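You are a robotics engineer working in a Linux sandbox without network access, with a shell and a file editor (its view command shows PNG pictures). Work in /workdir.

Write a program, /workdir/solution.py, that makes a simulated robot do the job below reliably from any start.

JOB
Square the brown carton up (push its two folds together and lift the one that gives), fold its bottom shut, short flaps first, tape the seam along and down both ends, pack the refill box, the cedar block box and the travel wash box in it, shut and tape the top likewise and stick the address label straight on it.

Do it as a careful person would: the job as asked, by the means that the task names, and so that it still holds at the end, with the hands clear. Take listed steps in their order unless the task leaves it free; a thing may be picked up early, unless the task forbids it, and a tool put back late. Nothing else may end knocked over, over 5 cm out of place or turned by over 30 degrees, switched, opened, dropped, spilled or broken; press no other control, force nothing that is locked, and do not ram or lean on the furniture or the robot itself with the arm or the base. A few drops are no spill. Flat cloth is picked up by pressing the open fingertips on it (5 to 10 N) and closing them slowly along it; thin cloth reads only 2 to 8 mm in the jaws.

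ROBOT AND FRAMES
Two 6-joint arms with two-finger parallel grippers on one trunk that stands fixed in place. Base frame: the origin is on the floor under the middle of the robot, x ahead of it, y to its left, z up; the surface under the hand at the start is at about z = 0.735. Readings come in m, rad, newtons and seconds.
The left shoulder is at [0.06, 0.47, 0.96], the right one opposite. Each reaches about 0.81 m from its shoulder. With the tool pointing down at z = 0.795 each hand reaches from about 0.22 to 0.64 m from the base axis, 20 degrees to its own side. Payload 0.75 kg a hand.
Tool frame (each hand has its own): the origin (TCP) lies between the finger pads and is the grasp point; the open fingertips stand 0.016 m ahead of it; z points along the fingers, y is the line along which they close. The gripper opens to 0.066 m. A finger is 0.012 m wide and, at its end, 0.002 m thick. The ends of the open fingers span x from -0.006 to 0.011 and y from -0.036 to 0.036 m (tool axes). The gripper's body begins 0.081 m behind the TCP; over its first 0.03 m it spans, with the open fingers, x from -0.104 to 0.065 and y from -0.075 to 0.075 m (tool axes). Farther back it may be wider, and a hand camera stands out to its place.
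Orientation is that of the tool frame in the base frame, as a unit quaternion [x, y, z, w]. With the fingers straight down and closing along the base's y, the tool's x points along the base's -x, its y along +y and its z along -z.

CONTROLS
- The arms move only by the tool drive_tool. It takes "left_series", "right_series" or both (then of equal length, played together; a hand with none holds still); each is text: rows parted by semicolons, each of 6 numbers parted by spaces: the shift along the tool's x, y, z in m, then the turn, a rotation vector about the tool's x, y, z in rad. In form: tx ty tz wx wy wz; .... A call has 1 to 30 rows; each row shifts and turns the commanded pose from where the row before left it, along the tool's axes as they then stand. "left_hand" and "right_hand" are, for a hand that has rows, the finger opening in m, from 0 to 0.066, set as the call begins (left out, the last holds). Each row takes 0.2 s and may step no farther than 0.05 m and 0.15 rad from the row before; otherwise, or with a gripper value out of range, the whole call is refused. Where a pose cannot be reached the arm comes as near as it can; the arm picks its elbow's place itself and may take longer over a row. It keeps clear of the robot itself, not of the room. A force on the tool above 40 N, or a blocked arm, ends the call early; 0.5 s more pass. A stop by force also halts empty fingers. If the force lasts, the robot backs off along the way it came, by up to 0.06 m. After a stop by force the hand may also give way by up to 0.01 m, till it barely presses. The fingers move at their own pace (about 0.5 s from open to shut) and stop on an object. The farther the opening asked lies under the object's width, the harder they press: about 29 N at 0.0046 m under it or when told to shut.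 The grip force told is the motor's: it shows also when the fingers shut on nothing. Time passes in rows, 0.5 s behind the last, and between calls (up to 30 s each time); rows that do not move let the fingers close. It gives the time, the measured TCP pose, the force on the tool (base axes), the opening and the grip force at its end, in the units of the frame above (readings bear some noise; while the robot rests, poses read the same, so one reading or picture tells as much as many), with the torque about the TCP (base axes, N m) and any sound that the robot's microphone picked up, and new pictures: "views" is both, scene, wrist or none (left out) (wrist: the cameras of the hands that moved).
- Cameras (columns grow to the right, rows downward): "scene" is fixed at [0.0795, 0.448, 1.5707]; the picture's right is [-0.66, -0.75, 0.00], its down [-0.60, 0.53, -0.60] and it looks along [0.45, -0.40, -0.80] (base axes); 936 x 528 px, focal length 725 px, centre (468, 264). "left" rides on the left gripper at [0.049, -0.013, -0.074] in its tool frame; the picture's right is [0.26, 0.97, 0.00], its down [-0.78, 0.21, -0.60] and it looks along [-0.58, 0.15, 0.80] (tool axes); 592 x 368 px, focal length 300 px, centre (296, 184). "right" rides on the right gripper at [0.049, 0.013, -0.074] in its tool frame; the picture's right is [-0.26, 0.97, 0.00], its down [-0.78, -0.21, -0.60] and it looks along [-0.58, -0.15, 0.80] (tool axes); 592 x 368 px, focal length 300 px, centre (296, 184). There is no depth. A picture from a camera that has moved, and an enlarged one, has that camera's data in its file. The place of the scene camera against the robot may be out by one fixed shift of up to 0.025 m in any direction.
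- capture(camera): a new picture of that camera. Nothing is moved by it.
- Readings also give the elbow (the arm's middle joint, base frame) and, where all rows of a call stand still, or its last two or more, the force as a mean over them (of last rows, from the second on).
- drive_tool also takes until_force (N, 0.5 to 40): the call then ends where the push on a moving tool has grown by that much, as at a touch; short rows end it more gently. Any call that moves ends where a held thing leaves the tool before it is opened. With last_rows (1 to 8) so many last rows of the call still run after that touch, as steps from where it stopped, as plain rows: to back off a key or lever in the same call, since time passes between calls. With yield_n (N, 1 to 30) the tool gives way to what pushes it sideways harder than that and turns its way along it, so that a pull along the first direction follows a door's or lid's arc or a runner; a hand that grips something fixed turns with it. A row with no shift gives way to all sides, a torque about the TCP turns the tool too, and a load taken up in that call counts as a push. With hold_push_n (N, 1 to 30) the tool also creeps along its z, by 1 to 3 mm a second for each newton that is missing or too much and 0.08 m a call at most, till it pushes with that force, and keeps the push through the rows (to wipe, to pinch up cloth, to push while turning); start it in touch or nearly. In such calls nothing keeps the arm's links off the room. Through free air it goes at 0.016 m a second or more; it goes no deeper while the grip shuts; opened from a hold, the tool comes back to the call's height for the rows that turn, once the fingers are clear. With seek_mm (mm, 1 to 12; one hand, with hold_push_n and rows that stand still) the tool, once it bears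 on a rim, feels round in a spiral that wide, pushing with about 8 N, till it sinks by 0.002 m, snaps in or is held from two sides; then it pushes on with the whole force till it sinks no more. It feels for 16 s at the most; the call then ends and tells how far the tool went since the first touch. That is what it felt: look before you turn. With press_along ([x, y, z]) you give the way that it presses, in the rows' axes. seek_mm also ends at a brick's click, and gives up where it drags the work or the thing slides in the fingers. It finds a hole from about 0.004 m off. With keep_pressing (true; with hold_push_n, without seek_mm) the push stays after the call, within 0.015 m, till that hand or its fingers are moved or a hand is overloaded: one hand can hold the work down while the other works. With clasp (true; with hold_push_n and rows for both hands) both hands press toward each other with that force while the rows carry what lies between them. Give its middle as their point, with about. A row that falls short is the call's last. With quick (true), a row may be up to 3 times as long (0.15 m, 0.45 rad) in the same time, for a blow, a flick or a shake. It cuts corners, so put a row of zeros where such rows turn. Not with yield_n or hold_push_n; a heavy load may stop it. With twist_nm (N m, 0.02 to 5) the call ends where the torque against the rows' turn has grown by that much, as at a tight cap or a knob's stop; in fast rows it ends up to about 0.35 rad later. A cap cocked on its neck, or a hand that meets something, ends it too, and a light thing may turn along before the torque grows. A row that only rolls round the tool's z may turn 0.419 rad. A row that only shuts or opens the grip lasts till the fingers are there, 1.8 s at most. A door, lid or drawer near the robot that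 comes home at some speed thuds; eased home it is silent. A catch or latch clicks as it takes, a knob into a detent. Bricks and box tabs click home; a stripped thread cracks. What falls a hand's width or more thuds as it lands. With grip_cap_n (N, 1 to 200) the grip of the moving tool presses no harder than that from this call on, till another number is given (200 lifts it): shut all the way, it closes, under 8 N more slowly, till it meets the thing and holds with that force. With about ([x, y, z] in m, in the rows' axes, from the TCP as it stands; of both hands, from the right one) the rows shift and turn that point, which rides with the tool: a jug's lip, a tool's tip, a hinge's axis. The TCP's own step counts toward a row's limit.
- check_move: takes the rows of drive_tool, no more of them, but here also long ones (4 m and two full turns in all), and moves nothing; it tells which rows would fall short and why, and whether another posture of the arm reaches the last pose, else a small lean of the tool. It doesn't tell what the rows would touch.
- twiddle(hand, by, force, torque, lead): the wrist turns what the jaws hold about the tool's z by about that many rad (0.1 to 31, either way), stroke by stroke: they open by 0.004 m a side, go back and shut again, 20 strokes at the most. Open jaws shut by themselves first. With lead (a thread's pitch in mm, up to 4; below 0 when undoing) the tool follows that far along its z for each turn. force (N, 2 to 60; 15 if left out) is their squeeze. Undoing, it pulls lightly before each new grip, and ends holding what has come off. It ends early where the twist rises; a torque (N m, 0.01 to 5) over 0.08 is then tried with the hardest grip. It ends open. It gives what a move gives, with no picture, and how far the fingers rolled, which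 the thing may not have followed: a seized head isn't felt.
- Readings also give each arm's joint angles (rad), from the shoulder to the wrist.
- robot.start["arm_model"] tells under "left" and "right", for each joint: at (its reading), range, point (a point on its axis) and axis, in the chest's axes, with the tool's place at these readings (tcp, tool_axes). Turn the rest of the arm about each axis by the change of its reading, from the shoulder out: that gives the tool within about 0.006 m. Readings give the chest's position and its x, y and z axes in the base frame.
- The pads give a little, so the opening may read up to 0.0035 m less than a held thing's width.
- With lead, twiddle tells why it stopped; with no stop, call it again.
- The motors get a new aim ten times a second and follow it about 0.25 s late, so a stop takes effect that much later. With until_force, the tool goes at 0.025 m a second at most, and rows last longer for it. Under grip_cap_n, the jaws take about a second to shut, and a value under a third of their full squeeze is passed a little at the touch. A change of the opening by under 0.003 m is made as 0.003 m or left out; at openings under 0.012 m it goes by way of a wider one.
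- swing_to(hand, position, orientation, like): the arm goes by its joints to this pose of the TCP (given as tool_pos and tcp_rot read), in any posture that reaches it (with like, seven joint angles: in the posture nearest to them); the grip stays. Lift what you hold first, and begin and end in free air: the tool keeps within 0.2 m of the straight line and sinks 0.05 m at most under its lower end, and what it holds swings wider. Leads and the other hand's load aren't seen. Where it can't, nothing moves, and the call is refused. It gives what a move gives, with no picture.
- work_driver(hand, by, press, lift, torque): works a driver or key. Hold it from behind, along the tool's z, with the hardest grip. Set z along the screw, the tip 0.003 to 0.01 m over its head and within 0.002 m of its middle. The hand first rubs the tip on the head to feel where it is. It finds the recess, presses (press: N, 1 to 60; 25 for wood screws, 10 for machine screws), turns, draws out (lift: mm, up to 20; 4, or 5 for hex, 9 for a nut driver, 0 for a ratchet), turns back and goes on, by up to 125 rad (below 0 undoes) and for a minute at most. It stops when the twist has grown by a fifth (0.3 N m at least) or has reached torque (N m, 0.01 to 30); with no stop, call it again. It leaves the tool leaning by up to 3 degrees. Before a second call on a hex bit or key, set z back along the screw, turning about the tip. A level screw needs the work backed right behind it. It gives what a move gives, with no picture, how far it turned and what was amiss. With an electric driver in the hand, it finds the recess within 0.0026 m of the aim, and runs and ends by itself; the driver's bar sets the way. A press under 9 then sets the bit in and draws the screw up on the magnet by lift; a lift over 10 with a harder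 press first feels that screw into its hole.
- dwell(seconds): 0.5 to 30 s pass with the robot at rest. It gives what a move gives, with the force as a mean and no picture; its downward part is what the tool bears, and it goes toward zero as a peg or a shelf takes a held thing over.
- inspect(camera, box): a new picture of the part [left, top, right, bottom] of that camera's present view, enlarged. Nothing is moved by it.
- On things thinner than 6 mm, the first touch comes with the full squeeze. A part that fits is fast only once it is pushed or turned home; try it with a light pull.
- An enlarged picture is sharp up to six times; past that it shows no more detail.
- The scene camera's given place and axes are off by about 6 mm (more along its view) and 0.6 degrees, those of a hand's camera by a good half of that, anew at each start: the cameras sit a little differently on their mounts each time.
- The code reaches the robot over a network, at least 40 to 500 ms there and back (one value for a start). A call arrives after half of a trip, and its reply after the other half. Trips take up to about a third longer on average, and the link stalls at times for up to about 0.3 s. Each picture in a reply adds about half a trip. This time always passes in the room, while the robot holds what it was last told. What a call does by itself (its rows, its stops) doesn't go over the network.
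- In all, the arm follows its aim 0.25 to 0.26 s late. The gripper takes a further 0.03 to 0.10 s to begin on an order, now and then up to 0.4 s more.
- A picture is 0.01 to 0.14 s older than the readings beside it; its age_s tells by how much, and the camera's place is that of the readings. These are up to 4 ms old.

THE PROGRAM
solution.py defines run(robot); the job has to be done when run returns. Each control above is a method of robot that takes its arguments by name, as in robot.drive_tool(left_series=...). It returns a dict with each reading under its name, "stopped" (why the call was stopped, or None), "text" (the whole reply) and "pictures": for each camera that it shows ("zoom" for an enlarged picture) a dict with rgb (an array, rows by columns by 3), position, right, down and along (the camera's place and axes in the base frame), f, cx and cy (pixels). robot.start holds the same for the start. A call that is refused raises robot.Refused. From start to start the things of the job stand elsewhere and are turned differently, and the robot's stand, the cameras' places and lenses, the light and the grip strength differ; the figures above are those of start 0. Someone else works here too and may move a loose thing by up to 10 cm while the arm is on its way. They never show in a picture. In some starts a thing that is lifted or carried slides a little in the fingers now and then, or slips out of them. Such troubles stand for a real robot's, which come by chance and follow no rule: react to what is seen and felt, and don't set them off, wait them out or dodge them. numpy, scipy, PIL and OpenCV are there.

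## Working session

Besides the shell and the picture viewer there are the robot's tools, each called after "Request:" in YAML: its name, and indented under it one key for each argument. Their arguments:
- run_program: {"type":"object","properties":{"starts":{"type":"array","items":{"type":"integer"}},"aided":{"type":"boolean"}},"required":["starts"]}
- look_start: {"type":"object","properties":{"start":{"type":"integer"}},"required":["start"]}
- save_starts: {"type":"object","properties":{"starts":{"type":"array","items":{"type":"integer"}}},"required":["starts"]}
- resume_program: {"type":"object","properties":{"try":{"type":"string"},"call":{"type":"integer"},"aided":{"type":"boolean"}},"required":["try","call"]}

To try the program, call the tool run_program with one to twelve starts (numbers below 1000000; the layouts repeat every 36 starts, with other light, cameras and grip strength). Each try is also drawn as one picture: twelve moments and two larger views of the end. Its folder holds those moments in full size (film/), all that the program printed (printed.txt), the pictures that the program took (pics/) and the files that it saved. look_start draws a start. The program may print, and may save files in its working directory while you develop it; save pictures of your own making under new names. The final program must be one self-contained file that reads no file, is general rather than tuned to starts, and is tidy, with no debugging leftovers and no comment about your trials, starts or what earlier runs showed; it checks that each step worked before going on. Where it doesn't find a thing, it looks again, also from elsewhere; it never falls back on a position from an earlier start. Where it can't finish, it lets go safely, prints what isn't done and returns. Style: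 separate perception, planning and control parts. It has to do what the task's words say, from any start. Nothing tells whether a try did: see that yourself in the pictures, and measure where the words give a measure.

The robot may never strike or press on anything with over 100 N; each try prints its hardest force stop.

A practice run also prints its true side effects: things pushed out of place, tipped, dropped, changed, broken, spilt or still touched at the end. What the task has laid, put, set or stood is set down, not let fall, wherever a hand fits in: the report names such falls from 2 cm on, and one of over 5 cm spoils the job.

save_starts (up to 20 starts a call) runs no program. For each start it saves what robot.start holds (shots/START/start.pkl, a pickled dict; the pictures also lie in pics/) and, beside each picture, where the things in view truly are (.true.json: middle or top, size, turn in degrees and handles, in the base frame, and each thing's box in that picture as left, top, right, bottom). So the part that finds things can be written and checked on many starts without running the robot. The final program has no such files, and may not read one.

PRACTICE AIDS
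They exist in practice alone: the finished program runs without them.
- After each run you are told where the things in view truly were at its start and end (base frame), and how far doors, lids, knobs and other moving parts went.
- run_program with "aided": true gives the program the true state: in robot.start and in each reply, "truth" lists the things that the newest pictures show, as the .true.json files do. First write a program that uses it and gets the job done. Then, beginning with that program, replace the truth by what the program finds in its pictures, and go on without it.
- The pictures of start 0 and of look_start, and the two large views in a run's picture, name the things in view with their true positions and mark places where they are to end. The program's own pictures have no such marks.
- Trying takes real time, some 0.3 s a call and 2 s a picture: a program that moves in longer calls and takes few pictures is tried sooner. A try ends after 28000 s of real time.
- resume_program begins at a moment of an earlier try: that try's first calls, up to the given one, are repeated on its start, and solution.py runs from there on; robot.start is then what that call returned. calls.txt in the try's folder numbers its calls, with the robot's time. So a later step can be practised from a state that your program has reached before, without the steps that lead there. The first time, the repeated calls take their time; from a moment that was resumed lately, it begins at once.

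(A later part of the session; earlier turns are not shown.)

```bash
cd /workdir && cat src/g_steps.py | sed -n 420,965p
```

```text
        self.centre_carton()
        low = 0.12
        high = 2 * LONG_HINGE + FLAP + CARD - low
        here, there = self.clasp_carton(low), Site(WORK_SPOT["upright"], "upright")
        self.move_clasp(here, there, [(0, 0.2, 0, 0)], 12, speed=0.02)
        for angles in np.linspace(0, 183, 19)[1:].reshape(3, 6):
            self.move_clasp(here, there, [(angle / 183, 0.2, angle, 0) for angle in angles], 12)
            dev("turn", np.linalg.norm(self.arms["left"].tips - self.arms["right"].tips), truth=True)
        self.move_clasp(here, there, [(1, high + 0.02, 183, 0)], 12, speed=0.02)
        self.move_clasp(here, there, [(1, high - 0.014, 183, 0)], 6, speed=0.008)
        dev("down", truth=True)
        self.expect_carton("upright", there.state, 90, [0] * 4, 0.012)
        self.release_clasp(here, there, high - 0.014, 183)
        self.eyes.locate("carton", "left")

    def work_spot(self):
        return Site(WORK_SPOT[self.world.carton.stance], self.world.carton.stance)

    def off_spot(self):
        return np.linalg.norm(vec(1, 1, 0.15) * (self.work_spot().state - self.site().state))

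    def site_on_spot(self):
        if self.off_spot() > 0.025:
            raise Failed("the carton is no longer on the work spot")
        return self.site()

    def centre_carton(self):
        """Brings the standing carton back to the work spot, if it has got away from there."""
        for _ in range(4):
            if self.off_spot() < 0.012:
                return
            there = self.work_spot()
            dev("centre", there.state - self.site().state)
            if self.flap_angle(1) < 15:
                self.draw_by_flap(there)
            else:
                self.carry_between_hands(there)
            self.estimate.set("carton", np.r_[there.state, self.estimate["carton"][3:]],
                              np.r_[0.01, 0.01, 0.08, 0.04, self.estimate.spread("carton")[4:]])
            self.eyes.locate("carton", "left")
        raise Failed("the carton could not be brought back to the work spot")

    def draw_by_flap(self, there):
        """Slides the carton by its upright back flap."""
        control, arm = self.control, self.arms["left"]

        def pinch(site):
            shear = self.estimate["carton"][3]
            return site.flap_pinch(site.at(HALF_WIDTH * np.cos(shear), HALF_WIDTH + CARD / 2, site.long_hinge), 90, 15)

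        self.approach("left", "carton", lambda: backed_off(pinch(self.site()), 0.07), grip=0.05)
        here = self.site()
        control.move("left", pinch(here), speed=0.02)
        control.grip("left", 0)
        path = [shifted(pinch(here.toward(there, share)), 0.003 * Z) for share in (0, 0.5, 1)]
        control.move("left", path + [pinch(there)], speed=0.008, turning=0.05)
        control.settle("left")
        control.grip("left", 0.04)
        control.move("left", backed_off(arm.aim, 0.08))

    def carry_between_hands(self, there):
        height = there.top - 0.025
        here = self.clasp_carton(height)
        stops = [(share, height + lift, 0, 0) for share, lift in ((0, 0.006), (1, 0.006), (1, 0))]
        self.move_clasp(here, there, stops, 8, speed=0.008)
        self.release_clasp(here, there, height, 0)


class Folding(Turning):
    """Shuts the four flaps that are uppermost."""

    def fold_short_flaps(self):
        for _ in range(3):
            self.centre_carton()
            self.push_short_flaps()
            if self.crease_short_flaps():
                return
        raise Failed("the short flaps do not stay shut")

    def push_short_flaps(self):
        """Folds both short flaps in at once, so that the carton is not pushed away."""
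        control, opening = self.control, 0.04

        def pad(hand, angle, radius, gap, tilt):
            return self.site().short_flap_pad(hand, angle, radius, gap, tilt, opening)

        def folding(hand, angle):
            radius, tilt = np.interp(angle, [70, 110], [0.052, 0.043]), np.interp(angle, [10, 100], [0, 48])
            return pad(hand, angle, radius, 0.002, tilt)

        for hand in HANDS:
            self.approach(hand, "carton", lambda: pad(hand, 0, 0.12, 0.015, 0), grip=opening)
        site = self.site_on_spot()
        control.move_both({hand: pad(hand, 0, 0.052, 0.015, 0) for hand in HANDS}, speed=0.02)
        control.settle(*HANDS)
        for angles in ((0, 10, 20), (30, 40, 50), (60, 70, 80, 90), (100, 110), (122,)):
            force = np.interp(angles[-1], [0, 60], [2, 5])
            control.move_both({hand: [folding(hand, angle) for angle in angles] for hand in HANDS}, speed=0.01,
                              force={hand: force * swing(-MIRROR[hand] * site.along, -Z, angles[-1]) for hand in HANDS})
            dev("short", angles[-1], [arm.pose.p - arm.aim.p for arm in self.arms.values()], truth=angles[-1] in (50, 122))
        way_out = [(angle, 0.045, 0.008, 48) for angle in (100, 80, 60)] + [(0, 0.09, 0.02, 30)]
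        control.move_both({hand: [pad(hand, *stop) for stop in way_out] for hand in HANDS},
                          speed=0.015, force={hand: NO_FORCE for hand in HANDS})
        self.expect_flaps((0, 0), 60)

    def crease_short_flaps(self):
        """Squeezes each short flap against its wall, after which it stays level; tells whether both were felt."""
        control = self.control
        control.move_both({hand: self.site().astride_end(hand, 0, 0.1) for hand in HANDS},
                          grip={hand: WIDE_OPEN for hand in HANDS}, hold=1)
        for hand in HANDS:
            self.eyes.glance(hand, "carton")
        site = self.site()
        control.move_both({hand: site.astride_end(hand, 0.007, 0.05) for hand in HANDS})
        control.settle(*HANDS)
        control.move_both({hand: site.astride_end(hand, 0.007, -0.035) for hand in HANDS}, speed=0.012)
        dev("astride", [arm.pose.p - arm.aim.p for arm in self.arms.values()], truth=True)
        for rows in (5, 8):
            control.stay(HANDS, rows, grip={hand: 0.016 for hand in HANDS})
        dev("squeeze", [(arm.opening, arm.squeeze) for arm in self.arms.values()], truth=True)
        squeezed = all(arm.opening < 0.021 and arm.squeeze > 0.8 for arm in self.arms.values())
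        control.stay(HANDS, 3, grip={hand: WIDE_OPEN for hand in HANDS})
        control.move_both({hand: site.astride_end(hand, 0.007, 0.11) for hand in HANDS}, speed=0.02)
        self.expect_flaps((0, 0), 91, 0.03)
        dev("creased", truth=True)
        self.park("right")
        self.eyes.locate("carton", "left")
        return squeezed

    def look_along_seam(self, hand):
        """A picture of the carton's top and of the end wall on the hand's side, in which both long flaps stand out."""
        site, end = self.site(), MIRROR[hand]
        points = np.vstack([site.area((-0.03 * end, 0.113 * end), (-0.07, 0.07)) + site.top * Z,
                            site.area((0.113 * end,), (-0.06, 0.06)) + (site.top - 0.06) * Z])
        return self.eyes.look(hand, points, distance=0.26, side=swing(end * site.along, Z, 45))

    def pinch_long_flap(self, side):
        """Takes a long flap by its near end."""
        control, arm = self.control, self.arms["left"]

        def pinch():
            return self.site().end_pinch(side, self.flap_angle(side))

        for _ in range(3):
            self.approach("left", "carton", lambda: shifted(backed_off(pinch(), 0.06), 0.01 * Z), grip=0.04)
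            control.move("left", [backed_off(pinch(), 0.035), pinch()], speed=0.02)
            control.grip("left", 0)
            dev("end pinch", side, self.flap_angle(side), arm.opening, arm.pose.p - arm.aim.p)
            if self.holds("left", CARD):
                return
            control.grip("left", 0.04)
            control.move("left", backed_off(arm.aim, 0.06))
            self.estimate.loosen("carton", [0.01, 0.01, 0.05, 0.05, 0.2, 0, 0.2, 0])
            self.eyes.locate("carton", "left")
        raise Failed("a long flap could not be taken")

    def crease_long_flap(self, side):
        """The left hand bends a long flap and the right one presses it flat; it then stays half shut."""
        control, left = self.control, self.arms["left"]
        dev_right(right := self.arms["right"])
        self.approach("right", "carton", lambda: self.site().long_flap_press(side, 70, 0.1), grip=0)
        self.site_on_spot()
        self.pinch_long_flap(side)
        site = self.site()
        most = max(angle for angle in range(50, 75, 2) if angle == 50 or room(
            "left", *arm_balls("left", postures("left", site.end_pinch(side, angle))[0], 0), FURNITURE) > 0.008)
        control.move("left", [site.end_pinch(side, angle) for angle in np.linspace(self.flap_angle(side), most, 8)],
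                     turning=0.08)
        control.move("right", site.long_flap_press(side, most, 0.02))
        control.settle("right")
        inward = swing(-side * site.across, -Z, most)
        control.move("right", site.long_flap_press(side, most), speed=0.01, force=4 * inward)
        dev("crease", most, left.opening, left.pose.p - left.aim.p, right.pose.p - right.aim.p, truth=True)
        control.grip("left", 0.03, 2)
        loose = shifted(left.aim, -0.01 * inward)
        control.move("left", [loose, shifted(backed_off(loose, 0.028), 0.005 * Z)], speed=0.02)
        way_out = (0.008, 0.016), (0.025, 0.03)
        control.move("left", [shifted(backed_off(left.aim, back), rise * Z) for back, rise in way_out])
        dev("let go", truth=True)
        control.move("right", site.long_flap_press(side, 90), speed=0.005, force=-11 * Z, hold=8)
        dev("flat", site.local(right.tips) - site.top * Z, truth=True)
        control.move("right", [site.long_flap_press(side, angle, 0.003) for angle in (75, 55)],
                     speed=0.008, force=NO_FORCE)
        control.move("right", site.long_flap_press(side, 70, 0.1))
        self.expect_flaps([50 if flap == side else self.flap_angle(flap) for flap in (-1, 1)], 91, 0.12)
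        dev("rest", truth=True)

    def fold_long_flaps(self):
        """Creases the long flaps until both stay half shut, from where one hand can press them down together."""
        self.centre_carton()
        for _ in range(3):
            sides = [side for side in (-1, 1) if self.flap_angle(side) < 45]
            if not sides:
                return
            for side in sides:
                self.crease_long_flap(side)
            self.eyes.locate("carton", "right")
            self.park("right")
            self.approach("left", "carton", lambda: self.site().astride_seam(-0.01, 0, 0.08, 25), grip=0.055)
        raise Failed("the long flaps do not stay half shut")

    def hold_long_flaps(self):
        """Presses both long flaps shut with the left hand; they are half shut unless tape has joined them."""
        control = self.control
        self.approach("left", "carton", lambda: self.site().astride_seam(-0.01, 0, 0.08, 25), grip=0.055)
        site, joined = self.site_on_spot(), self.world.carton.stance in self.joined
        control.move("left", site.astride_seam(-0.01, 0, 0.05, 25))
        control.settle("left")
        control.move("left", site.astride_seam(-0.01, 0, 0.001, 25), speed=0.006, force=-20 * Z, hold=2)
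        self.expect_flaps((89, 89), 91, 0.02)
        view = control.capture("left")
        self.eyes.examine(view, ["carton"], may_have_moved=False)
        dev("held", site.local(self.arms["left"].tips) - site.top * Z, site.local(self.site().centre), truth=True)
        if not (joined or self.world.seam_is_shut(view)) or np.linalg.norm(self.site().centre - site.centre) > 0.013:
            raise Failed("the long flaps did not go down together")


class Taping(Handling, Folding):
    """Runs the tape gun up the far end, along the seam and down the near end."""

    def roller_place(self, site):
        gun = compose(self.arms["right"].pose, self.gun_in_hand)
        return site.local(gun.p + gun.R @ GUN_ROLLER) - site.top * Z

    def gun_at(self, site, along, height, lean):
        """The gun is tipped aside, the more the weaker the grip, so that its push keeps it on its stop in the jaws."""
        roll = np.interp(lean, (-68, -33, 13, 39), (np.interp(self.gun_grip, (23, 31), (18, 12.5)), 8.5, 7, 5))
        return site.roller(self.gun_in_hand, along, self.stroke.across, height, lean, roll)

    def roll_to(self, site, along, height, lean, speed=0.008, force=None):
        self.control.move("right", self.gun_at(site, along, height, lean), force=force, speed=speed, turning=0.06)
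        dev("  roll", "%.0f %.0f %.0f" % (1000 * along, 1000 * height, lean), (1000 * self.roller_place(site)).round().astype(int), "P", site.local(site.centre + self.arms["right"].push).round().astype(int), "rips", self.control.sounds.count("rip"), "w", self.arms["right"].opening, "%.0f" % self.arms["right"].squeeze, gun_truth(site))

    def roll_on_wall(self, site, along, heights, lean):
        """Rolls along an end wall, harder until the tape is heard to run on from its start; gives the last aim."""
        inward, sounds = -np.sign(along), self.control.sounds
        before = max(sounds.count("rip"), 1)
        for height in heights:
            while True:
                self.roll_to(site, along, height + self.gun_give(site), lean)
                enough = self.stroke.push if sounds.count("rip") > before else 4.8
                if inward * self.arms["right"].push @ site.along > enough or abs(along) < 0.075:
                    break
                along += 0.007 * inward
        return along

    def gun_give(self, site):
        """Against a wall the gun turns in the jaws: its roller sinks about as far as it seems to be in the wall."""
        return np.clip(HALF_LENGTH + CARD + ROLLER_RADIUS - abs(self.roller_place(site)[0]), 0, 0.025)

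    def roll_on_top(self, site, along, lean):
        """Rolls along the top, aimed just under where the roller bears; gives how far it has sunk."""
        before = self.roller_place(site)[2]
        self.roll_to(site, along, np.clip(before - 0.003, -0.015, 0.025), lean, force=-7 * Z)
        return before - self.roller_place(site)[2]

    def steady_carton(self, site, across, force):
        self.control.move("left", site.side_hold(0.025, across, 0.02))
        self.control.settle("left")
        self.control.move("left", site.side_hold(0.025, across, 0.004), speed=0.01)
        self.control.stay(["left"], 3, force={"left": -force * Z})

    def lift_left_hand(self):
        self.control.stay(["left"], 2, force={"left": NO_FORCE})
        self.control.shift("left", 0.025 * Z, speed=0.015)

    def fetch_gun(self):
        """Takes the gun, lets it sag to its stop in the jaws, and shows it to the left hand's camera."""
        control, arm, site = self.control, self.arms["right"], self.site()
        self.take_gun()
        control.shift("right", 0.04 * Z)
        control.grip("right", 0, 5, GENTLE_GRIP)
        control.grip("right", 0, 3)
        control.shift("right", 0.16 * Z - 0.04 * Y)
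        self.gun_in_hand, self.gun_grip = GUN_IN_HAND, arm.squeeze
        control.travel("right", self.gun_at(site, 0.165, 0.05, 18))
        self.estimate.set("held gun", 0, HeldGun.SPREAD)
        gun, sightings = compose(arm.pose, GUN_IN_HAND), 0
        points = np.vstack([gun.p + block(vec(0.18, 0.08, 0.1), 0.07 * X) @ gun.R.T,
                            site.area((0.05,), (-0.075, 0.075)) + site.top * Z])
        for slew in (0, 40, 15, 55):
            side = swing(swing(-site.along, site.across, slew), Z, 25)
            view = self.eyes.look("left", points, distance=0.27, side=side)
            self.eyes.examine(view, ["carton"])
            sightings += self.world.find_held_gun(view, arm.pose)
            dev_seen(self.world, view, ["held gun"], ["held gun"])
            dev("held gun", sightings, self.estimate["held gun"], self.estimate.spread("held gun"))
            if sightings == 2:
                break
        self.gun_in_hand = self.world.things["held gun"].in_hand(self.estimate["held gun"])

    def tape_far_end(self, site):
        """Starts the tape on the far wall and rolls up over the edge."""
        self.roll_to(site, 0.155, 0.045, 18)
        self.control.settle("right")
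        self.roll_to(site, 0.15, -0.04, 32, speed=0.02)
        along = self.roll_on_wall(site, 0.099, (-0.045, -0.032, -0.018), 39)
        for height in np.arange(0.002, 0.06, 0.005):
            self.roll_to(site, along, height, 39)
            if height > 0.01 and self.roller_place(site)[0] < along + 0.01:
                break
        self.roll_to(site, 0.08, height, 14)

    def tape_seam(self, site):
        """Rolls along the seam until the roller drops off the near edge; gives where that is."""
        self.roll_to(site, 0.08, 0.009, 14, speed=0.005)
        for along in (0.08, 0.08, 0.07, 0.058, 0.045):
            self.roll_on_top(site, along, 13)
        self.lift_left_hand()
        self.control.move("left", site.astride_seam(-0.055, 0.01, 0.05))
        self.control.travel("left", site.side_hold(-0.04, 0.085, 0.045))
        self.steady_carton(site, 0.06, 15)
        for along, lean in ((0.02, 5), (-0.005, -5), (-0.03, -15), (-0.055, -25), (-0.075, -33)):
            self.roll_on_top(site, along, lean)
        top = self.roller_place(site)[2]
        for along in np.arange(-0.083, -0.14, -0.008):
            self.roll_to(site, along, top - 0.003, -33)
            if self.roller_place(site)[2] < top - 0.007:
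                break
        return along - 0.008, top - 0.018

    def tape_near_end(self, site, edge, height):
        """Rolls down the near wall, and tips the gun and draws it off so that its blade cuts the tape."""
        self.roll_to(site, edge, height, -48, force=NO_FORCE)
        self.lift_left_hand()
        self.steady_carton(site, 0, 22)
        self.roll_to(site, edge, height, -68)
        self.control.settle("right", tolerance=0.004)
        along = self.roll_on_wall(site, edge + 0.03, height - vec(0, 0.012, 0.024, 0.036), -68)
        cuts, height = self.control.sounds.count("snap"), height - 0.036 + self.gun_give(site)
        for along, lean in ((along, -56), (along, -48), (along, -40), (-0.14, -35), (-0.175, -30)):
            if self.control.sounds.count("snap") == cuts:
                self.roll_to(site, along, height, lean, speed=0.012)
        self.control.move("right", [self.gun_at(site, *stop) for stop in (
            (min(along, -0.15), height + 0.01, -38), (-0.17, 0.04, -30), (-0.12, 0.11, -20))], speed=0.02)

    def run_tape(self):
        """One stroke with the gun, which is then laid back."""
        control, site = self.control, self.site()
        control.sounds.clear()
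        self.stroke = STROKES[self.strokes[site.stance] % len(STROKES)]
        self.strokes[site.stance] += 1
        self.tape_far_end(site)
        self.tape_near_end(site, *self.tape_seam(site))
        dev("tape", control.sounds.count("rip"), control.sounds.count("snap"), truth=True)
        self.lift_left_hand()
        control.shift("left", 0.07 * Z + 0.08 * unit(flat(SHOULDER["left"] - site.centre)))
        self.put_gun_back()

    def taped_spots(self):
        """Looks at the carton from both ends, and tells for each spot of the seam and the ends whether tape shows."""
        taped = np.zeros(len(TAPE_SPOTS), bool)
        for hand in 2 * HANDS[::-1]:
            self.park(OTHER[hand])
            self.expect_flaps((80, 80), 91, 0.3)
            self.eyes.locate("carton", hand)
            view = self.look_along_seam(hand)
            self.expect_flaps((80, 80), 91, 0.3)
            self.eyes.examine(view, ["carton"])
            contrast = self.world.tape_contrast(view)
            dev("taped", self.flap_angle(-1), self.flap_angle(1), [int(1000 * contrast.get(spot, -0.009)) for spot in range(17)])
            taped[[spot for spot in contrast if contrast[spot] > 0.06]] = True
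            if taped.all():
                break
        return taped

    def check_tape(self):
        """Tells for each spot whether tape shows on it, and takes up how the flaps stand."""
        taped = self.taped_spots()
        if taped[:SEAM_SPOTS].sum() > 4:
            self.joined.add(self.world.carton.stance)
            self.expect_flaps((90, 90), 91, 0.02)
        else:
            self.expect_flaps((54, 54), 91, 0.15)
        if not taped.all():
            self.eyes.locate("carton", "left")
        return taped

    def tape(self):
        """Tapes until the strip is whole. After three strokes, one that ends a little high on a wall will do."""
        stance = self.world.carton.stance
        for count in itertools.count():
            if self.strokes[stance]:
                taped = self.check_tape()
                if taped.all() or (self.strokes[stance] > 2 and taped[:-2].all()):
                    return
            if count == 3:
                raise Failed("the tape does not stick all along the seam")
            self.fold_long_flaps()
            self.fetch_gun()
            self.hold_long_flaps()
            self.run_tape()


class Filling(Handling, Folding):
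    def pack(self):
        for name in PACKING:
            for _ in range(6):
                if name in self.packed:
                    break
                self.centre_carton()
                hold = self.layout.packing_hold(name)
                if hold is None:
                    self.move_box(name)
                elif self.take_box(name, "left", *hold):
                    self.put_in(name)
            if name not in self.packed:
                raise Failed(f"the {name} could not be packed")

    def put_in(self, name):
        """Lowers the held box into the carton, with the hand along its diagonal, and checks that it is there."""
        control, arm, site = self.control, self.arms["left"], self.site()
        grasp, rail, upon = PACKING[name]
        lean, along = max(grasp.lean, 12), max(rail, -0.02)
        floor = 0.008 + max([0] + [2 * self.world.things[other].height + 0.002 for other in upon])

        def tips_over(height, lean=grasp.lean, along=rail):
            return site.inside(31, lean, along, floor + height + 0.107 * np.cos(np.radians(lean)))

        control.travel("left", site.inside(40, 12, -0.02, 0.385))
        control.move("left", site.inside(40, 12, -0.02, 0.24))
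        control.settle("left")
        control.move("left", site.inside(40, 12, -0.02, 0.197), speed=0.01)
        dev("rail", site.local(arm.pose.p) - site.local(arm.aim.p), arm.felt[2], arm.opening)
        control.move("left", site.inside(31, lean, along, 0.197), turning=0.06)
        if self.packed_anyhow:
            control.lower_onto("left", tips_over(0.012))
        else:
            control.move("left", tips_over(0.04, lean, along), speed=0.01)
            control.move("left", tips_over(0.03), speed=0.01, turning=0.06)
            control.move("left", tips_over(0.012), speed=0.005)
        dev("floor", site.local(arm.pose.p) - site.local(arm.aim.p), arm.felt[2], arm.opening, truth=True)
        arm.carry(None)
        control.grip("left", arm.opening + 0.013, 3)
        control.move("left", [shifted(arm.aim, 0.038 * Z), site.inside(31, lean, along, 0.2),
                              site.inside(31, lean, along, 0.36)], speed=0.015, hold=1)
        self.expect_flaps((0, 0), 0)
        self.eyes.locate("carton", "left")
        if not self.is_packed(name):
            self.world.lose(name, site.centre)
            if self.eyes.search(name):
                raise Failed(f"the {name} lies beside the carton")
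            self.world.stop_seeking(name)
        self.packed.add(name)

    def is_packed(self, name):
        """Tells whether a box shows in the open carton; from straight above, glare may hide its colour."""
        for tilt in (0, 18, -18):
            site = self.site()
            view = self.eyes.look("left", site.area((-0.09, 0.09), (-0.05, 0.05)) + 0.1 * Z, distance=0.26,
                                  side=swing(Z, -site.along, tilt))
            self.eyes.examine(view, ["carton"], may_have_moved=False)
            dev("packed", name, [self.world.seen_inside(view, other) for other in PACKING], box_truth(name, site))
            if self.world.seen_inside(view, name) > 0.06:
                return True
        return False


class Labelling(Workbench):
    def take_label(self, hold):
        """Pinches the label's free edge, peels it off the feeder and brings it over the carton."""
        control, arm = self.control, self.arms["right"]
        slope = np.tan(np.radians(hold.pitch))

        def pose(depth, height):
            return label_grasp(self.world.place("label"), hold, depth, height)

        self.approach("right", "label", lambda: pose(-0.02, 0.06), grip=0.03, flipped=hold.flipped)
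        control.move("right", pose(-0.015, 0.02 * slope), speed=0.015)
        control.settle("right")
        control.move("right", pose(LABEL_DEPTH, -0.003 * slope), speed=0.008)
        control.settle("right")
        control.move("right", pose(LABEL_DEPTH, 0.018 * slope), grip=0, speed=0.002, hold=4)
        dev("label", hold, arm.opening, arm.squeeze)
        arm.carry("label", [vec(0, 0, 0.04, 0.05), vec(0, 0, 0.08, 0.06)])
        self.world.known.add("label")
        control.move("right", [pose(0.002, 0.005 + 0.018 * slope), pose(-0.008, 0.025)], speed=0.004)
        control.move("right", [pose(-0.008, 0.06), pose(0, LABEL_LIFT)], speed=0.008)
        dev_zoom(arm.tips, 0.15)
        control.travel("right", self.site().label_hold(hold, 0, LABEL_WAIT))
        self.estimate.loosen("label", [0.004, 0.004, 0.04])
        if self.eyes.examine(self.eyes.zoom(self.world.corners("label")), ["label"], least=GOOD, may_have_moved=False):
            arm.carry(None)
            raise Failed("the label stayed on the feeder")

    def dab(self, site, along):
        pose = site.astride_seam(along, LABEL_ACROSS, 0.002, 28)
        self.control.move("left", [shifted(pose, 0.02 * Z), pose], speed=0.01)
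        self.control.stay(["left"], 3, force={"left": -8 * Z})

    def lift_finger(self):
        self.control.stay(["left"], 1, force={"left": NO_FORCE})
        self.control.shift("left", 0.02 * Z)

    def lay_label(self, hold):
        """Lowers the label's far end onto the carton, has the left hand stick that down, and lets go."""
        control = self.control
        self.approach("left", "carton", lambda: self.site().astride_seam(-0.11, LABEL_ACROSS, 0.07, 28), grip=0)
        site = self.site()
        control.travel("right", site.label_hold(hold, 0, LABEL_WAIT))
        control.move("right", site.label_hold(hold, -0.022, 0.09))
        control.settle("right")
        stops = (-0.022, 0.07), (-0.01, 0.05), (-0.004, 0.035), (0, 0.02), (0, 0.013)
        control.move("right", [site.label_hold(hold, *stop) for stop in stops], speed=0.005)
        self.arms["right"].carry(None)
        self.label_laid = True
        self.estimate.set("stuck label", np.r_[site.at(0, LABEL_ACROSS, 0)[:2], site.state[2]], [0.015, 0.015, 0.15])
        self.dab(site, -0.04)
        dev_zoom(site.at(0, 0, 0.15), 0.15)
        control.grip("right", 0.01, 3)
        control.move("right", site.label_hold(hold, 0.03, 0.016), speed=0.005)
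        control.move("right", site.label_hold(hold, 0.05, 0.08))
        self.park("right")
        self.lift_finger()

    def stick_label(self):
        if self.label_laid:
            self.approach("left", "carton", lambda: self.site().astride_seam(-0.04, LABEL_ACROSS, 0.07, 28), grip=0)
        else:
            if not self.arms["right"].cargo:
                self.eyes.locate("carton", "right")
                self.label_hold = self.layout.label_hold()
                self.take_label(self.label_hold)
            self.lay_label(self.label_hold)
        site = self.site()
        for along in (0, 0.04):
            self.dab(site, along)
            self.lift_finger()
        self.control.shift("left", 0.07 * Z - 0.03 * site.along)
        self.check_label()

    def check_label(self):
        self.world.known.add("stuck label")
        try:
            self.eyes.locate("stuck label", "left")
        except Failed:
            self.world.known.discard("stuck label")
            self.label_laid = False
            raise
        self.eyes.examine(self.control.capture("left"), ["carton"], may_have_moved=False)
        askew = np.degrees(wrap(self.estimate["stuck label"][2] - self.estimate["carton"][2], np.pi))
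        dev("stuck", self.site().local(self.world.place("stuck label").p), askew, box_truth("address label", self.site()))
        if abs(askew) > 10:
            raise Failed(f"the label sticks {abs(askew):.0f} degrees askew")
```

```bash
cd /workdir && cat src/e_poses.py src/z_job.py
```

```text
# ----------------------------------------------------------------------------
# Planning: hand poses for each piece of work
# ----------------------------------------------------------------------------
DOWN = frame(-Z, -X)
PARKED = {"left": Pose(vec(0.27, 0.6, 1.08), DOWN), "right": Pose(vec(0.26, -0.55, 1.1), DOWN)}
# Where the standing carton is worked on (x, y, yaw): both arms reach all of its seam there.
WORK_SPOT = {"bottom up": vec(0.345, -0.035, np.radians(-34.5)), "upright": vec(0.355, 0, np.radians(-33))}
LEFT_FOLD, RIGHT_FOLD = -0.11, 0.26
ROLLER_IN_HAND = GUN_IN_HAND.p + GUN_IN_HAND.R @ GUN_ROLLER
GUN_BALLS = [np.r_[GUN_IN_HAND.p + GUN_IN_HAND.R @ vec(x, y, 0), radius] for x, y, radius in (
    (0.035, 0.01, 0.062), (0.1, -0.02, 0.042), (0.135, -0.045, 0.036), (-0.125, -0.017, 0.03))]
GUN_HANDLE = 0.023

# How the gun is held by the end of its handle, so that it can hang: the tool's lean, and which way it faces.
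Hang = namedtuple("Hang", "lean side")
HANG_POINT, HANG_LENGTH = vec(-0.122, -0.017, 0), 0.2755
HANGING_BALLS = (0.06, 0.05), (0.15, 0.08), (0.235, 0.055)

# How a box is held: the tool's lean along it and across it, how far the tips are behind its middle, and its rise.
Grasp = namedtuple("Grasp", "lean roll offset rise", defaults=(0,))
MOVING_GRASPS = sorted((Grasp(lean, roll, 0) for lean in range(-35, 56, 5) for roll in range(-20, 21, 5)),
                       key=lambda grasp: abs(grasp.lean - 15) + 2.5 * abs(grasp.roll))
# How a box goes in: its grasp, the place of the gripper's rail along the carton, and the boxes that it rests on.
Packing = namedtuple("Packing", "grasp rail upon")
PACKING = {"refill box": Packing(Grasp(-5, 0, -0.025), -0.022, ()),
           "travel wash box": Packing(Grasp(22, 0, 0.008), 0.012, ()),
           "cedar block box": Packing(Grasp(15, 0, 0), -0.028, ("refill box", "travel wash box"))}
# How the label is taken: the tool's pitch, which of its sides is up, and the wrist's posture.
LabelHold = namedtuple("LabelHold", "pitch side flipped")
LABEL_DEPTH, LABEL_LIFT, LABEL_WAIT, LABEL_ACROSS = 0.019, 0.1, 0.12, -0.031


def chisel(inward, tilt, x_near, lean=0):
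    """Points down and by `tilt` along `inward`, closes in that plane, and leans toward its x by `lean`."""
    side = np.cross(Z, inward)
    return frame(swing(-Z, inward, tilt), side * np.sign(side @ x_near)) @ spin(1, -np.radians(lean))


def slanted(forward, lean):
    """Points down and by `lean` along `forward`, and closes across that plane."""
    return frame(swing(-Z, forward, lean), -forward)


def backed_off(pose, distance):
    return shifted(pose, -distance * pose.R[:, 2])


def box_pose(state, grasp):
    """The tool's pose on a box that lies at (x, y, yaw)."""
    forward, roll = heading(state[2]), np.radians(grasp.roll)
    tips = vec(state[0], state[1], TABLE + 0.014 + 0.012 * abs(np.sin(roll)) + grasp.rise) - grasp.offset * forward
    return tips_at(tips, slanted(forward, grasp.lean) @ spin(0, roll))


def gun_grasp(place, lean=35):
    """The tool's pose on the handle of the lying gun."""
    forward = place.R[:, 0]
    pointing = swing(-Z, forward, lean)
    return Pose(place.p + place.R @ vec(-0.058, -0.017, GUN_HEIGHT) + 0.008 * pointing, frame(pointing, forward))


def hang_grasp(gun, hold, raised=0):
    """The tool's pose on the end of the handle of a gun with these axes, which is raised about its other end."""
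    forward = unit(flat(gun.R[:, 0]))
    arc = HANG_LENGTH * (swing(-forward, Z, raised) + forward) + GUN_HEIGHT * (swing(Z, forward, raised) - Z)
    return Pose(gun.p + gun.R @ HANG_POINT + arc, frame(swing(-Z, forward, hold.lean), hold.side * forward))


def label_grasp(place, hold, depth, height):
    """The tool's pose with its tips `depth` past the free edge of the label and `height` over it."""
    forward, side = place.R[:, 0], place.R[:, 1]
    tips = place.p + (depth - LABEL_SIZE[0] / 2) * forward + (LABEL_HEIGHT + height) * Z
    return tips_at(tips, frame(swing(forward, -Z, hold.pitch), -hold.side * side))


class Site:
    """The carton's axes on the table, and hand poses that are given in them."""

    def __init__(self, state, stance="lying"):
        self.state, self.stance = vec(*state[:3]), stance
        self.centre, self.along = vec(state[0], state[1], TABLE), heading(state[2])
        self.across = np.cross(Z, self.along)
        self.short_hinge = carton_middle(stance) + SHORT_HINGE
        self.long_hinge = carton_middle(stance) + LONG_HINGE
        self.top = self.long_hinge + CARD

    def at(self, along, across, height):
        return self.centre + along * self.along + across * self.across + height * Z

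    def local(self, point):
        return (point - self.centre) @ np.column_stack([self.along, self.across, Z])

    def area(self, along, across):
        return np.array([self.at(a, b, 0) for a in along for b in across])

    def solid(self):
        """The standing carton, with its long flaps half shut, as an obstacle."""
        half = vec(HALF_LENGTH + CARD, HALF_WIDTH + CARD, self.top + 0.05)
        return Obstacle(Pose(self.centre, spin(2, self.state[2])), -half, half)

    def toward(self, other, share):
        return Site(self.state + share * (other.state - self.state), self.stance)

    def drag_finger(self, hand, height):
        """The shut fingers on top of the flat carton, near the fold on their own side."""
        tips = self.at(LEFT_FOLD + 0.03 if hand == "left" else RIGHT_FOLD - 0.03, -0.045, height)
        return tips_at(tips, slanted(unit(flat(tips - SHOULDER[hand])), 8))

    def fold_finger(self, hand, along, height, tilt=25):
        """On a fold of the flat carton: the shut left fingers, or the outer one of the open right hand."""
        inward = -MIRROR[hand] * self.along
        spread = WIDE_OPEN / 2 * swing(inward, Z, tilt) * (hand == "right")
        return tips_at(self.at(along, 0, height) + spread, chisel(inward, tilt, -X))

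    def flap_pinch(self, hinge, pitch, lean=28):
        """On the middle of a long flap that points to the robot at a pitch of 0, and up at 90."""
        to_hinge = swing(self.across, -Z, pitch)
        return Pose(hinge - 0.053 * to_hinge, frame(swing(to_hinge, self.along, lean), -self.along))

    def short_flap_pad(self, hand, angle, radius, gap, tilt, opening):
        """The pad of the outer finger on the outside of a short flap that is folded by `angle`."""
        inward = -MIRROR[hand] * self.along
        pad = (self.at(MIRROR[hand] * (HALF_LENGTH + CARD / 2), 0, self.short_hinge)
               + radius * swing(Z, inward, angle) + gap * swing(-inward, Z, angle))
        return tips_at(pad + opening / 2 * swing(inward, Z, tilt), self.over_end(hand, tilt))

    def over_end(self, hand, tilt):
        return chisel(-MIRROR[hand] * self.along, tilt, -MIRROR[hand] * self.across, 13 * (hand == "right"))

    def astride_end(self, hand, inset, height):
        """The open fingers astride an end wall."""
        tips = self.at(MIRROR[hand] * (HALF_LENGTH + CARD / 2 - inset), 0.012, self.short_hinge + height)
        return tips_at(tips, self.over_end(hand, 0))

    def end_pinch(self, side, angle):
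        """On the near end of the front (-1) or back (1) long flap, which is folded by `angle`."""
        flap = swing(Z, -side * self.across, angle)
        tips = self.at(0.021 - HALF_LENGTH, side * (HALF_WIDTH + CARD / 2), self.long_hinge) + 0.05 * flap
        return tips_at(tips, frame(swing(-flap, self.along, 67), flap))

    def long_flap_press(self, side, angle, height=0.0):
        """The shut right fingers on the front (-1) or back (1) long flap."""
        inward = -side * self.across
        tips = (self.at(0.03, side * HALF_WIDTH, self.long_hinge + height) + 0.055 * swing(Z, inward, angle)
                + CARD * swing(-inward, Z, angle))
        return tips_at(tips, chisel(self.across, 12, self.along, 5))

    def astride_seam(self, along, across, height, lean=35):
        """The left hand from the near end, one finger on each long flap."""
        return tips_at(self.at(along, across, self.top + height), frame(swing(-Z, self.along, lean), self.along))

    def side_hold(self, along, across, height):
        """The left hand from behind the carton, out of the tape gun's way."""
        return tips_at(self.at(along, across, self.top + height), frame(swing(-Z, -self.across, 45), Z))

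    def roller(self, gun, along, across, height, lean, roll):
        """The hand that holds the gun, by its roller's place; the handle leans back by `lean`, aside by `roll`."""
        forward, back = swing(-Z, -self.along, lean), swing(self.along, -Z, lean)
        orientation = turn(np.radians(roll) * back) @ frame(np.cross(forward, back), forward) @ gun.R.T
        roller = self.at(along, across, self.top + height)
        return Pose(roller - orientation @ (gun.p + gun.R @ GUN_ROLLER), orientation)

    def clasp(self, hand, height, turned, gap=0.0):
        """Shut fingers on the middle of a long wall, rolled with the carton."""
        inward = MIRROR[hand] * self.across
        roll = np.radians(MIRROR[hand] * (turned + (88 if hand == "left" else -92)))
        return tips_at(self.at(0, 0, height) - (HALF_WIDTH + CARD + gap) * inward,
                       frame(swing(inward, -Z, 10), -Z) @ spin(2, roll))

    def inside(self, slew, lean, along, height):
        """The left hand along the open carton's diagonal, given by the middle of the gripper's rail."""
        orientation = slanted(swing(self.along, -self.across, slew), lean)
        return Pose(self.at(along, 0, height) + 0.091 * orientation[:, 2], orientation)

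    def label_hold(self, hold, along, height):
        """The right hand with the label over the front flap; it is centred at an `along` of zero."""
        tips = self.at(along + LABEL_SIZE[0] / 2 - LABEL_DEPTH, LABEL_ACROSS, self.top + height)
        return tips_at(tips, frame(swing(-self.along, -Z, 28), hold.side * self.across))


class Layout:
    """Decides where the things have to lie for the work, and how to take them."""

    def __init__(self, world, planner):
        self.world, self.estimate, self.planner = world, world.estimate, planner

    def others(self, *names):
        return [self.world.corners(name) for name in sorted(self.world.known.difference(names))]

    def gun_place(self, home):
        """The place nearest to its home where the gun can be taken beside the standing carton."""
        stance = "upright" if self.world.carton.stance == "upright" else "bottom up"
        obstacles = self.planner.obstacles(["gun", "carton"]) + [Site(WORK_SPOT[stance], stance).solid()]
        gun, others = tape_gun(), self.others("gun", "carton", "flat carton")
        shifts = itertools.product(np.arange(-0.06, 0.061, 0.01), np.arange(-0.1, 0.011, 0.01),
                                   np.radians(np.arange(-15, 16, 5)))
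        for shift in sorted(shifts, key=lambda shift: np.linalg.norm(vec(1, 1, 0.15) * shift)):
            state = home + shift
            corners, moved = gun.corners(state), np.linalg.norm(shift) > 1e-3
            if moved and (corners[:, 0].min() < TABLE_NEAR_EDGE or corners[:, 1].min() < -0.67
                          or min(footprint_gap(corners, other) for other in others) < 0.02):
                continue
            if self.planner.can_take("right", gun_grasp(gun.pose(state)), 0.055, obstacles[1:], 0.015):
                return state
        return home

    def can_take_gun(self):
        """Whether the gun lies so that it can be taken in the way in which it is used."""
        gun, pose = self.world.things["gun"], gun_grasp(self.world.place("gun"))
        return gun.level and gun.rest == 0 and all(
            self.planner.can_take("right", shifted(pose, lift * Z), 0.055, self.planner.obstacles(["gun"])[1:], 0.008)
            for lift in (0, 0.06, 0.17))

    def hang_holds(self, place):
        """The hold for lifting the fallen gun by its handle's end, the lift, and the hold for laying it at a place."""
        obstacles, gun = self.planner.obstacles(["gun"]), self.world.things["gun"]
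        here, there = gun.own_axes(self.estimate["gun"]), tape_gun().own_axes(place)
        leans, inward = (0, 15, -15, 30, -30, 45, -45), unit(flat(SHOULDER["right"] - here.p))

        def free(poses):
            joints = np.array([postures("right", pose)[0] for pose in poses])
            return np.abs(np.diff(joints, axis=0)).max() < 1.5 and all(
                self.planner.can_take("right", pose, 0.05, obstacles) for pose in poses)

        for pull, lean, side in itertools.product((0, 0.08, 0.16), leans, (1, -1)):
            take, lift = Hang(lean, side), 0.34 * Z + pull * inward
            if free([shifted(hang_grasp(here, take), share * lift) for share in np.linspace(0, 1, 5)]):
                for lay in (Hang(lean, side * np.sign(here.R[2, 2])) for lean in leans):
                    if free([shifted(hang_grasp(there, lay, 90), 0.05 * Z)]
                            + [hang_grasp(there, lay, angle) for angle in range(90, -1, -18)]):
                        return take, lift, lay
        raise Failed("the tape gun lies out of reach")

    def toppling(self):
        """The hand, and its poses, for pushing the gun over from its edge; onto its proper side if there is room."""
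        gun = self.world.things["gun"].own_axes(self.estimate["gun"])
        obstacles, top = self.planner.obstacles(["gun"]), gun.p + gun.R @ GUN_ROLL + 0.028 * Z
        for side, hand, lean, slew in itertools.product((-1, 1), HANDS[::-1], (0, 20, 40), (0, 0.8, -0.8, 1.6, -1.6)):
            way = side * unit(flat(gun.R[:, 2]))
            orientation = slanted(heading(bearing(top - SHOULDER[hand]) + slew), lean)
            poses = [tips_at(top + along * way + lift * Z, orientation)
                     for along, lift in ((-0.06, 0.08), (-0.06, 0), (0.035, 0), (0.02, 0.08))]
            if all(self.planner.can_take(hand, pose, 0, obstacles) for pose in poses) and all(
                    footprint_gap(self.world.corners("gun") + 0.07 * way, other) > 0 for other in self.others("gun")):
                return hand, poses
        raise Failed("the tape gun stands where it cannot be pushed over")

    def label_hold(self):
        """The flattest way of taking the label that leaves the hand room and lets it reach the carton."""
        obstacles, place = self.planner.obstacles(["label"]), self.world.place("label")
        site = Site(self.estimate["carton"], "upright")

        def merit(hold):
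            stops = ((-0.02, 0.06), (-0.015, 0.01), (LABEL_DEPTH, 0), (0, LABEL_LIFT))
            poses = [label_grasp(place, hold, *stop) for stop in stops]
            joints = np.array([postures("right", pose)[hold.flipped] for pose in poses])
            sticking = np.array([postures("right", site.label_hold(hold, 0, up))[0] for up in (0.01, LABEL_WAIT)])
            free = min(room("right", *arm_balls("right", joints, 0.02), obstacles).min(), 0.012)
            margin = min(joint_margin(joints), 2 * joint_margin(sticking), np.abs(joints[:, 4]).min(), 0.25)
            return 100 * free + 10 * margin - 0.01 * hold.pitch - 0.1 * hold.flipped + 0.02 * hold.side

        return max((LabelHold(*hold) for hold in itertools.product(range(16, 37, 4), (1, -1), (0, 1))), key=merit)

    def flat_place(self):
        """The nearest place for the flat carton at which both hands can work on its folds."""
        here, gun = self.estimate["flat carton"], self.world.corners("gun")
        places = [vec(*place) for place in itertools.product(
            np.arange(0.4, 0.461, 0.01), np.arange(0.03, 0.151, 0.01), np.radians(np.arange(-98, -83, 2)))]
        places.sort(key=lambda place: np.linalg.norm(vec(1, 1, 0.2) * (place - here)))
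        obstacles = self.planner.obstacles(["flat carton", *BOX_SIZES])[len(FURNITURE):]
        for place in places:
            site = Site(place)
            finger = postures("right", site.fold_finger("right", RIGHT_FOLD + 0.016, 0))[0]
            if (footprint_gap(site.area((0, RIGHT_FOLD), (-0.14, 0.14)), gun) > 0.015
                    and room("right", *arm_balls("right", finger, WIDE_OPEN), obstacles) > 0.004):
                return place
        return places[0]

    def work_areas(self):
        """The parts of the table that have to be free of boxes, each with its margin."""
        upright = Site(WORK_SPOT["upright"])
        areas = [(Site(spot).area((-0.113, 0.113), (-0.078, 0.078)), 0.04) for spot in WORK_SPOT.values()]
        areas.append((upright.area((-0.04, 0.04), (0, 0.2)), 0.02))
        if "flat carton" in self.world.known:
            place = self.flat_place()
            swept = np.vstack([self.world.corners("flat carton"), self.world.things["flat carton"].corners(place)])
            areas += [(swept, 0.012), (Site(place).area((LEFT_FOLD - 0.08, 0), (-0.035, 0.035)), 0.01)]
        return areas

    def in_the_way(self, name):
        corners = self.world.corners(name)
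        return any(footprint_gap(corners, area) < margin for area, margin in self.work_areas())

    def box_holds(self, hand, state, grasps, obstacles):
        """The box's states, seen from either end, and the grasps in which a hand can take it."""
        for grasp in grasps:
            ends = [state + vec(0, 0, half) for half in (0, np.pi)]
            for end in sorted(ends, key=lambda end: abs(postures(hand, box_pose(end, grasp))[0][5])):
                pose = box_pose(end, grasp)
                if all(self.planner.can_take(hand, shifted(pose, lift * Z), WIDE_OPEN, obstacles)
                       for lift in (0, 0.06)):
                    yield end, grasp

    def packing_obstacles(self, name):
        if "carton" in self.world.known:
            return self.planner.obstacles([name])
        return self.planner.obstacles([name, "flat carton"]) + [Site(WORK_SPOT["upright"], "upright").solid()]

    def packing_hold(self, name):
        grasps = [PACKING[name].grasp] * self.world.things[name].level
        return next(self.box_holds("left", self.estimate[name], grasps, self.packing_obstacles(name)), None)

    def box_move(self, name):
        """The hand, the box's state, the grasp and the new place for carrying a box elsewhere."""
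        obstacles = self.planner.obstacles([name])
        grasps = [grasp._replace(rise=self.world.things[name].rise) for grasp in MOVING_GRASPS]
        for hand in HANDS:
            holds = list(self.box_holds(hand, self.estimate[name], grasps, obstacles))
            for end, grasp in holds[::len(holds) // 10 + 1]:
                place = self.box_place(name, hand, end, grasp._replace(rise=0))
                if place is not None:
                    return hand, end, grasp, place
        raise Failed(f"there is no way to move the {name}")

    def box_place(self, name, hand, state, grasp):
        """A free place for a box: one to pack it from, or one to pass it on to the left hand."""
        obstacles, box = self.planner.obstacles([name]), self.world.things[name]
        if hand == "left":
            areas = self.work_areas() + [(corners, 0.04) for corners in self.others(name, "flat carton")]
            next_grasps, next_obstacles = [PACKING[name].grasp], self.packing_obstacles(name)
        else:
            areas = [(corners, 0.005) for corners in self.others(name)]
            next_grasps, next_obstacles = MOVING_GRASPS[::3], obstacles
        places = [vec(*place) for place in itertools.product(
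            np.arange(0.3, 0.61, 0.02), np.arange(-0.1, 0.51, 0.02), np.radians(np.arange(-120, 121, 15)))]
        for place in sorted(places, key=lambda place: np.linalg.norm(place[:2] - state[:2])
                            + 0.05 * abs(wrap(place[2] - state[2]))):
            corners, outward = box.corners(place), unit(flat(place - SHOULDER["left"]))
            if (corners[:, 0].min() > TABLE_NEAR_EDGE + 0.025
                    and all(footprint_gap(corners, area) > margin + 0.015 for area, margin in areas)
                    and all(self.planner.can_take(hand, shifted(box_pose(place, grasp), lift * Z), WIDE_OPEN, obstacles)
                            for lift in (0, 0.06))
                    and all(any(self.box_holds("left", place + spare * outward, next_grasps, next_obstacles))
                            for spare in (0.015, -0.015))):
                return place
        return None

class Recovering(Taping, Filling):
    """What is done between a step that went wrong and its next attempt."""

    def withdraw(self):
        """Stops pressing, puts back what is still held, and takes the hands out of the work."""
        self.control.stay(HANDS, 2, force={hand: NO_FORCE for hand in HANDS})
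        for action in (self.back_out, self.put_back, self.park):
            for hand in HANDS:
                with contextlib.suppress(Failed):
                    action(hand)

    def back_out(self, hand):
        arm = self.arms[hand]
        if not arm.cargo and 0.001 < arm.opening < 0.025:
            self.control.grip(hand, 0.04)
        if self.planner.clearance(hand, arm.joints)[0] < 0.02:
            pose = backed_off(arm.pose, 0.055 - 0.04 * abs(arm.pose.R[2, 2]))
            self.control.move(hand, [pose, shifted(pose, max(TABLE + 0.29 - pose.p[2], 0) * Z)], speed=0.015)

    def put_back(self, hand):
        arm = self.arms[hand]
        if arm.cargo == "gun" and self.gun_hung_from:
            self.lay_hanging_gun(*self.gun_hung_from)
        elif arm.cargo == "gun":
            self.put_gun_back()
        elif arm.cargo not in (None, "label"):
            self.set_down(hand, arm.origin)

    def look_again(self):
        """Finds out how the carton now stands and where fallen things lie, and brings the gun back to its place."""
        if "carton" in self.world.known and self.world.carton.stance != "lying":
            loose_flaps = (self.estimate["carton"][4:] > 0.1) & (self.world.carton.stance not in self.joined)
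            self.estimate.loosen("carton", np.r_[0.015, 0.015, 0.1, 0.05, 0.3 * loose_flaps])
            for hand in HANDS[::-1]:
                if not self.arms[hand].cargo:
                    self.eyes.locate("carton", hand)
                    self.park(hand)
        for name in sorted(self.world.fallen):
            self.find_fallen(name)
        if self.gun_home is not None:
            self.restore_gun()

    def find_fallen(self, name):
        if name in PACKING and self.world.carton.stance == "upright" and self.is_packed(name):
            self.world.stop_seeking(name)
            self.packed.add(name)
            self.packed_anyhow = True
        elif not self.eyes.search(name):
            raise Failed(f"the {name} has fallen and is not to be found")

    def restore_gun(self):
        for _ in range(6):
            gun, place = self.world.things["gun"], self.layout.gun_place(self.gun_home)
            dev("restore", gun.rest, gun.level, self.estimate["gun"], place)
            if gun.level and gun.rest == 0 and (self.gun_is_at(place, 0.02) or self.gun_is_at(self.gun_home, 0.02)):
                return
            if abs(gun.attitude[2, 2]) < 0.5:
                self.topple_gun()
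            elif self.layout.can_take_gun():
                home = self.gun_home
                self.take_gun()
                self.gun_home = home
                self.control.shift("right", 0.12 * Z)
                self.put_gun_back()
            else:
                self.rehang_gun(place)
            if "gun" in self.world.fallen:
                self.find_fallen("gun")
            self.park("right")
        raise Failed("the tape gun could not be brought back to its place")

    def topple_gun(self):
        hand, poses = self.layout.toppling()
        self.control.travel(hand, poses[0], grip=0)
        self.control.settle(hand)
        self.world.lose("gun", self.world.place("gun").p)
        self.control.move(hand, poses[1:], speed=0.01)

    def rehang_gun(self, place):
        """Lifts the gun by the end of its handle until it hangs, and lays it down at a place on its proper side."""
        control, arm = self.control, self.arms["right"]
        take, lift, lay = self.layout.hang_holds(place)

        def gun():
            return self.world.things["gun"].own_axes(self.estimate["gun"])

        control.travel("right", shifted(hang_grasp(gun(), take), 0.08 * Z), grip=0.05)
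        control.stay(["right"], 1)
        self.eyes.examine(control.capture("right"), ["gun"], may_have_moved=False)
        control.move("right", shifted(hang_grasp(gun(), take), 0.05 * Z))
        control.settle("right")
        if control.move("right", hang_grasp(gun(), take), speed=0.015):
            control.settle("right")
            control.grip("right", 0, 5)
        dev("hang", take, lay, lift, arm.opening)
        if not self.holds("right", GUN_HANDLE):
            control.grip("right", 0.05)
            control.shift("right", 0.08 * Z)
            self.world.lose("gun", gun().p)
            return
        arm.carry("gun", [np.r_[-depth * Z @ arm.aim.R, radius] for depth, radius in HANGING_BALLS], HANGING_PAYLOAD)
        self.gun_hung_from = gun(), take
        control.shift("right", lift, speed=0.015)
        dev_zoom(arm.tips - 0.15 * Z, 0.3)
        self.lay_hanging_gun(tape_gun().own_axes(place), lay)

    def lay_hanging_gun(self, gun, hold):
        """Stands the hanging gun on its roller and lowers the handle in an arc."""
        control, arm = self.control, self.arms["right"]
        control.travel("right", shifted(hang_grasp(gun, hold, 90), 0.05 * Z))
        control.settle("right")
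        control.move("right", hang_grasp(gun, hold, 90), speed=0.008)
        dev_zoom(arm.tips - 0.15 * Z, 0.3)
        arm.payload = HANGING_PAYLOAD._replace(weight=2.5)
        control.move("right", [hang_grasp(gun, hold, angle) for angle in range(80, -1, -10)], speed=0.015)
        arm.carry(None)
        self.gun_hung_from = None
        self.world.lose("gun", gun.p)
        control.grip("right", 0.05)
        control.shift("right", 0.13 * Z)


class Job(Survey, Erecting, Labelling, Recovering):
    ATTEMPTS = 5

    def steps(self):
        return [("find the things", self.survey),
                ("make room for the carton", self.make_room),
                ("square the carton up", self.square_up),
                ("stand the carton bottom up", self.stand_up),
                ("fold the bottom's short flaps", self.fold_short_flaps),
                ("fold the bottom's long flaps", self.fold_long_flaps),
                ("tape the bottom", self.tape),
                ("turn the carton upright", self.turn_over),
                ("pack the three boxes", self.pack),
                ("fold the top's short flaps", self.fold_short_flaps),
                ("fold the top's long flaps", self.fold_long_flaps),
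                ("tape the top", self.tape),
                ("stick the label on", self.stick_label),
                ("take the hands clear", self.clear_hands)]

    def clear_hands(self):
        for hand in HANDS:
            self.park(hand)

    def attempt(self, step):
        """Does a step, anew after each trouble; gives the last trouble if it never worked."""
        trouble = None
        for _ in range(self.ATTEMPTS):
            try:
                if trouble:
                    self.look_again()
                step()
                return None
            except Failed as error:
                trouble = str(error)
                print(f"Setback: {trouble}.")
                dev_trouble(trouble)
                self.withdraw()
                dev_save()
        return trouble


def run(robot):
    job = Job(robot)
    steps = job.steps()
    for done, (_, step) in enumerate(steps):
        trouble = job.attempt(step)
        if trouble:
            print(f"Stopped because {trouble}. Not done: " + "; ".join(name for name, _ in steps[done:]) + ".")
            return
    print("The carton is packed, taped and labelled.")
```

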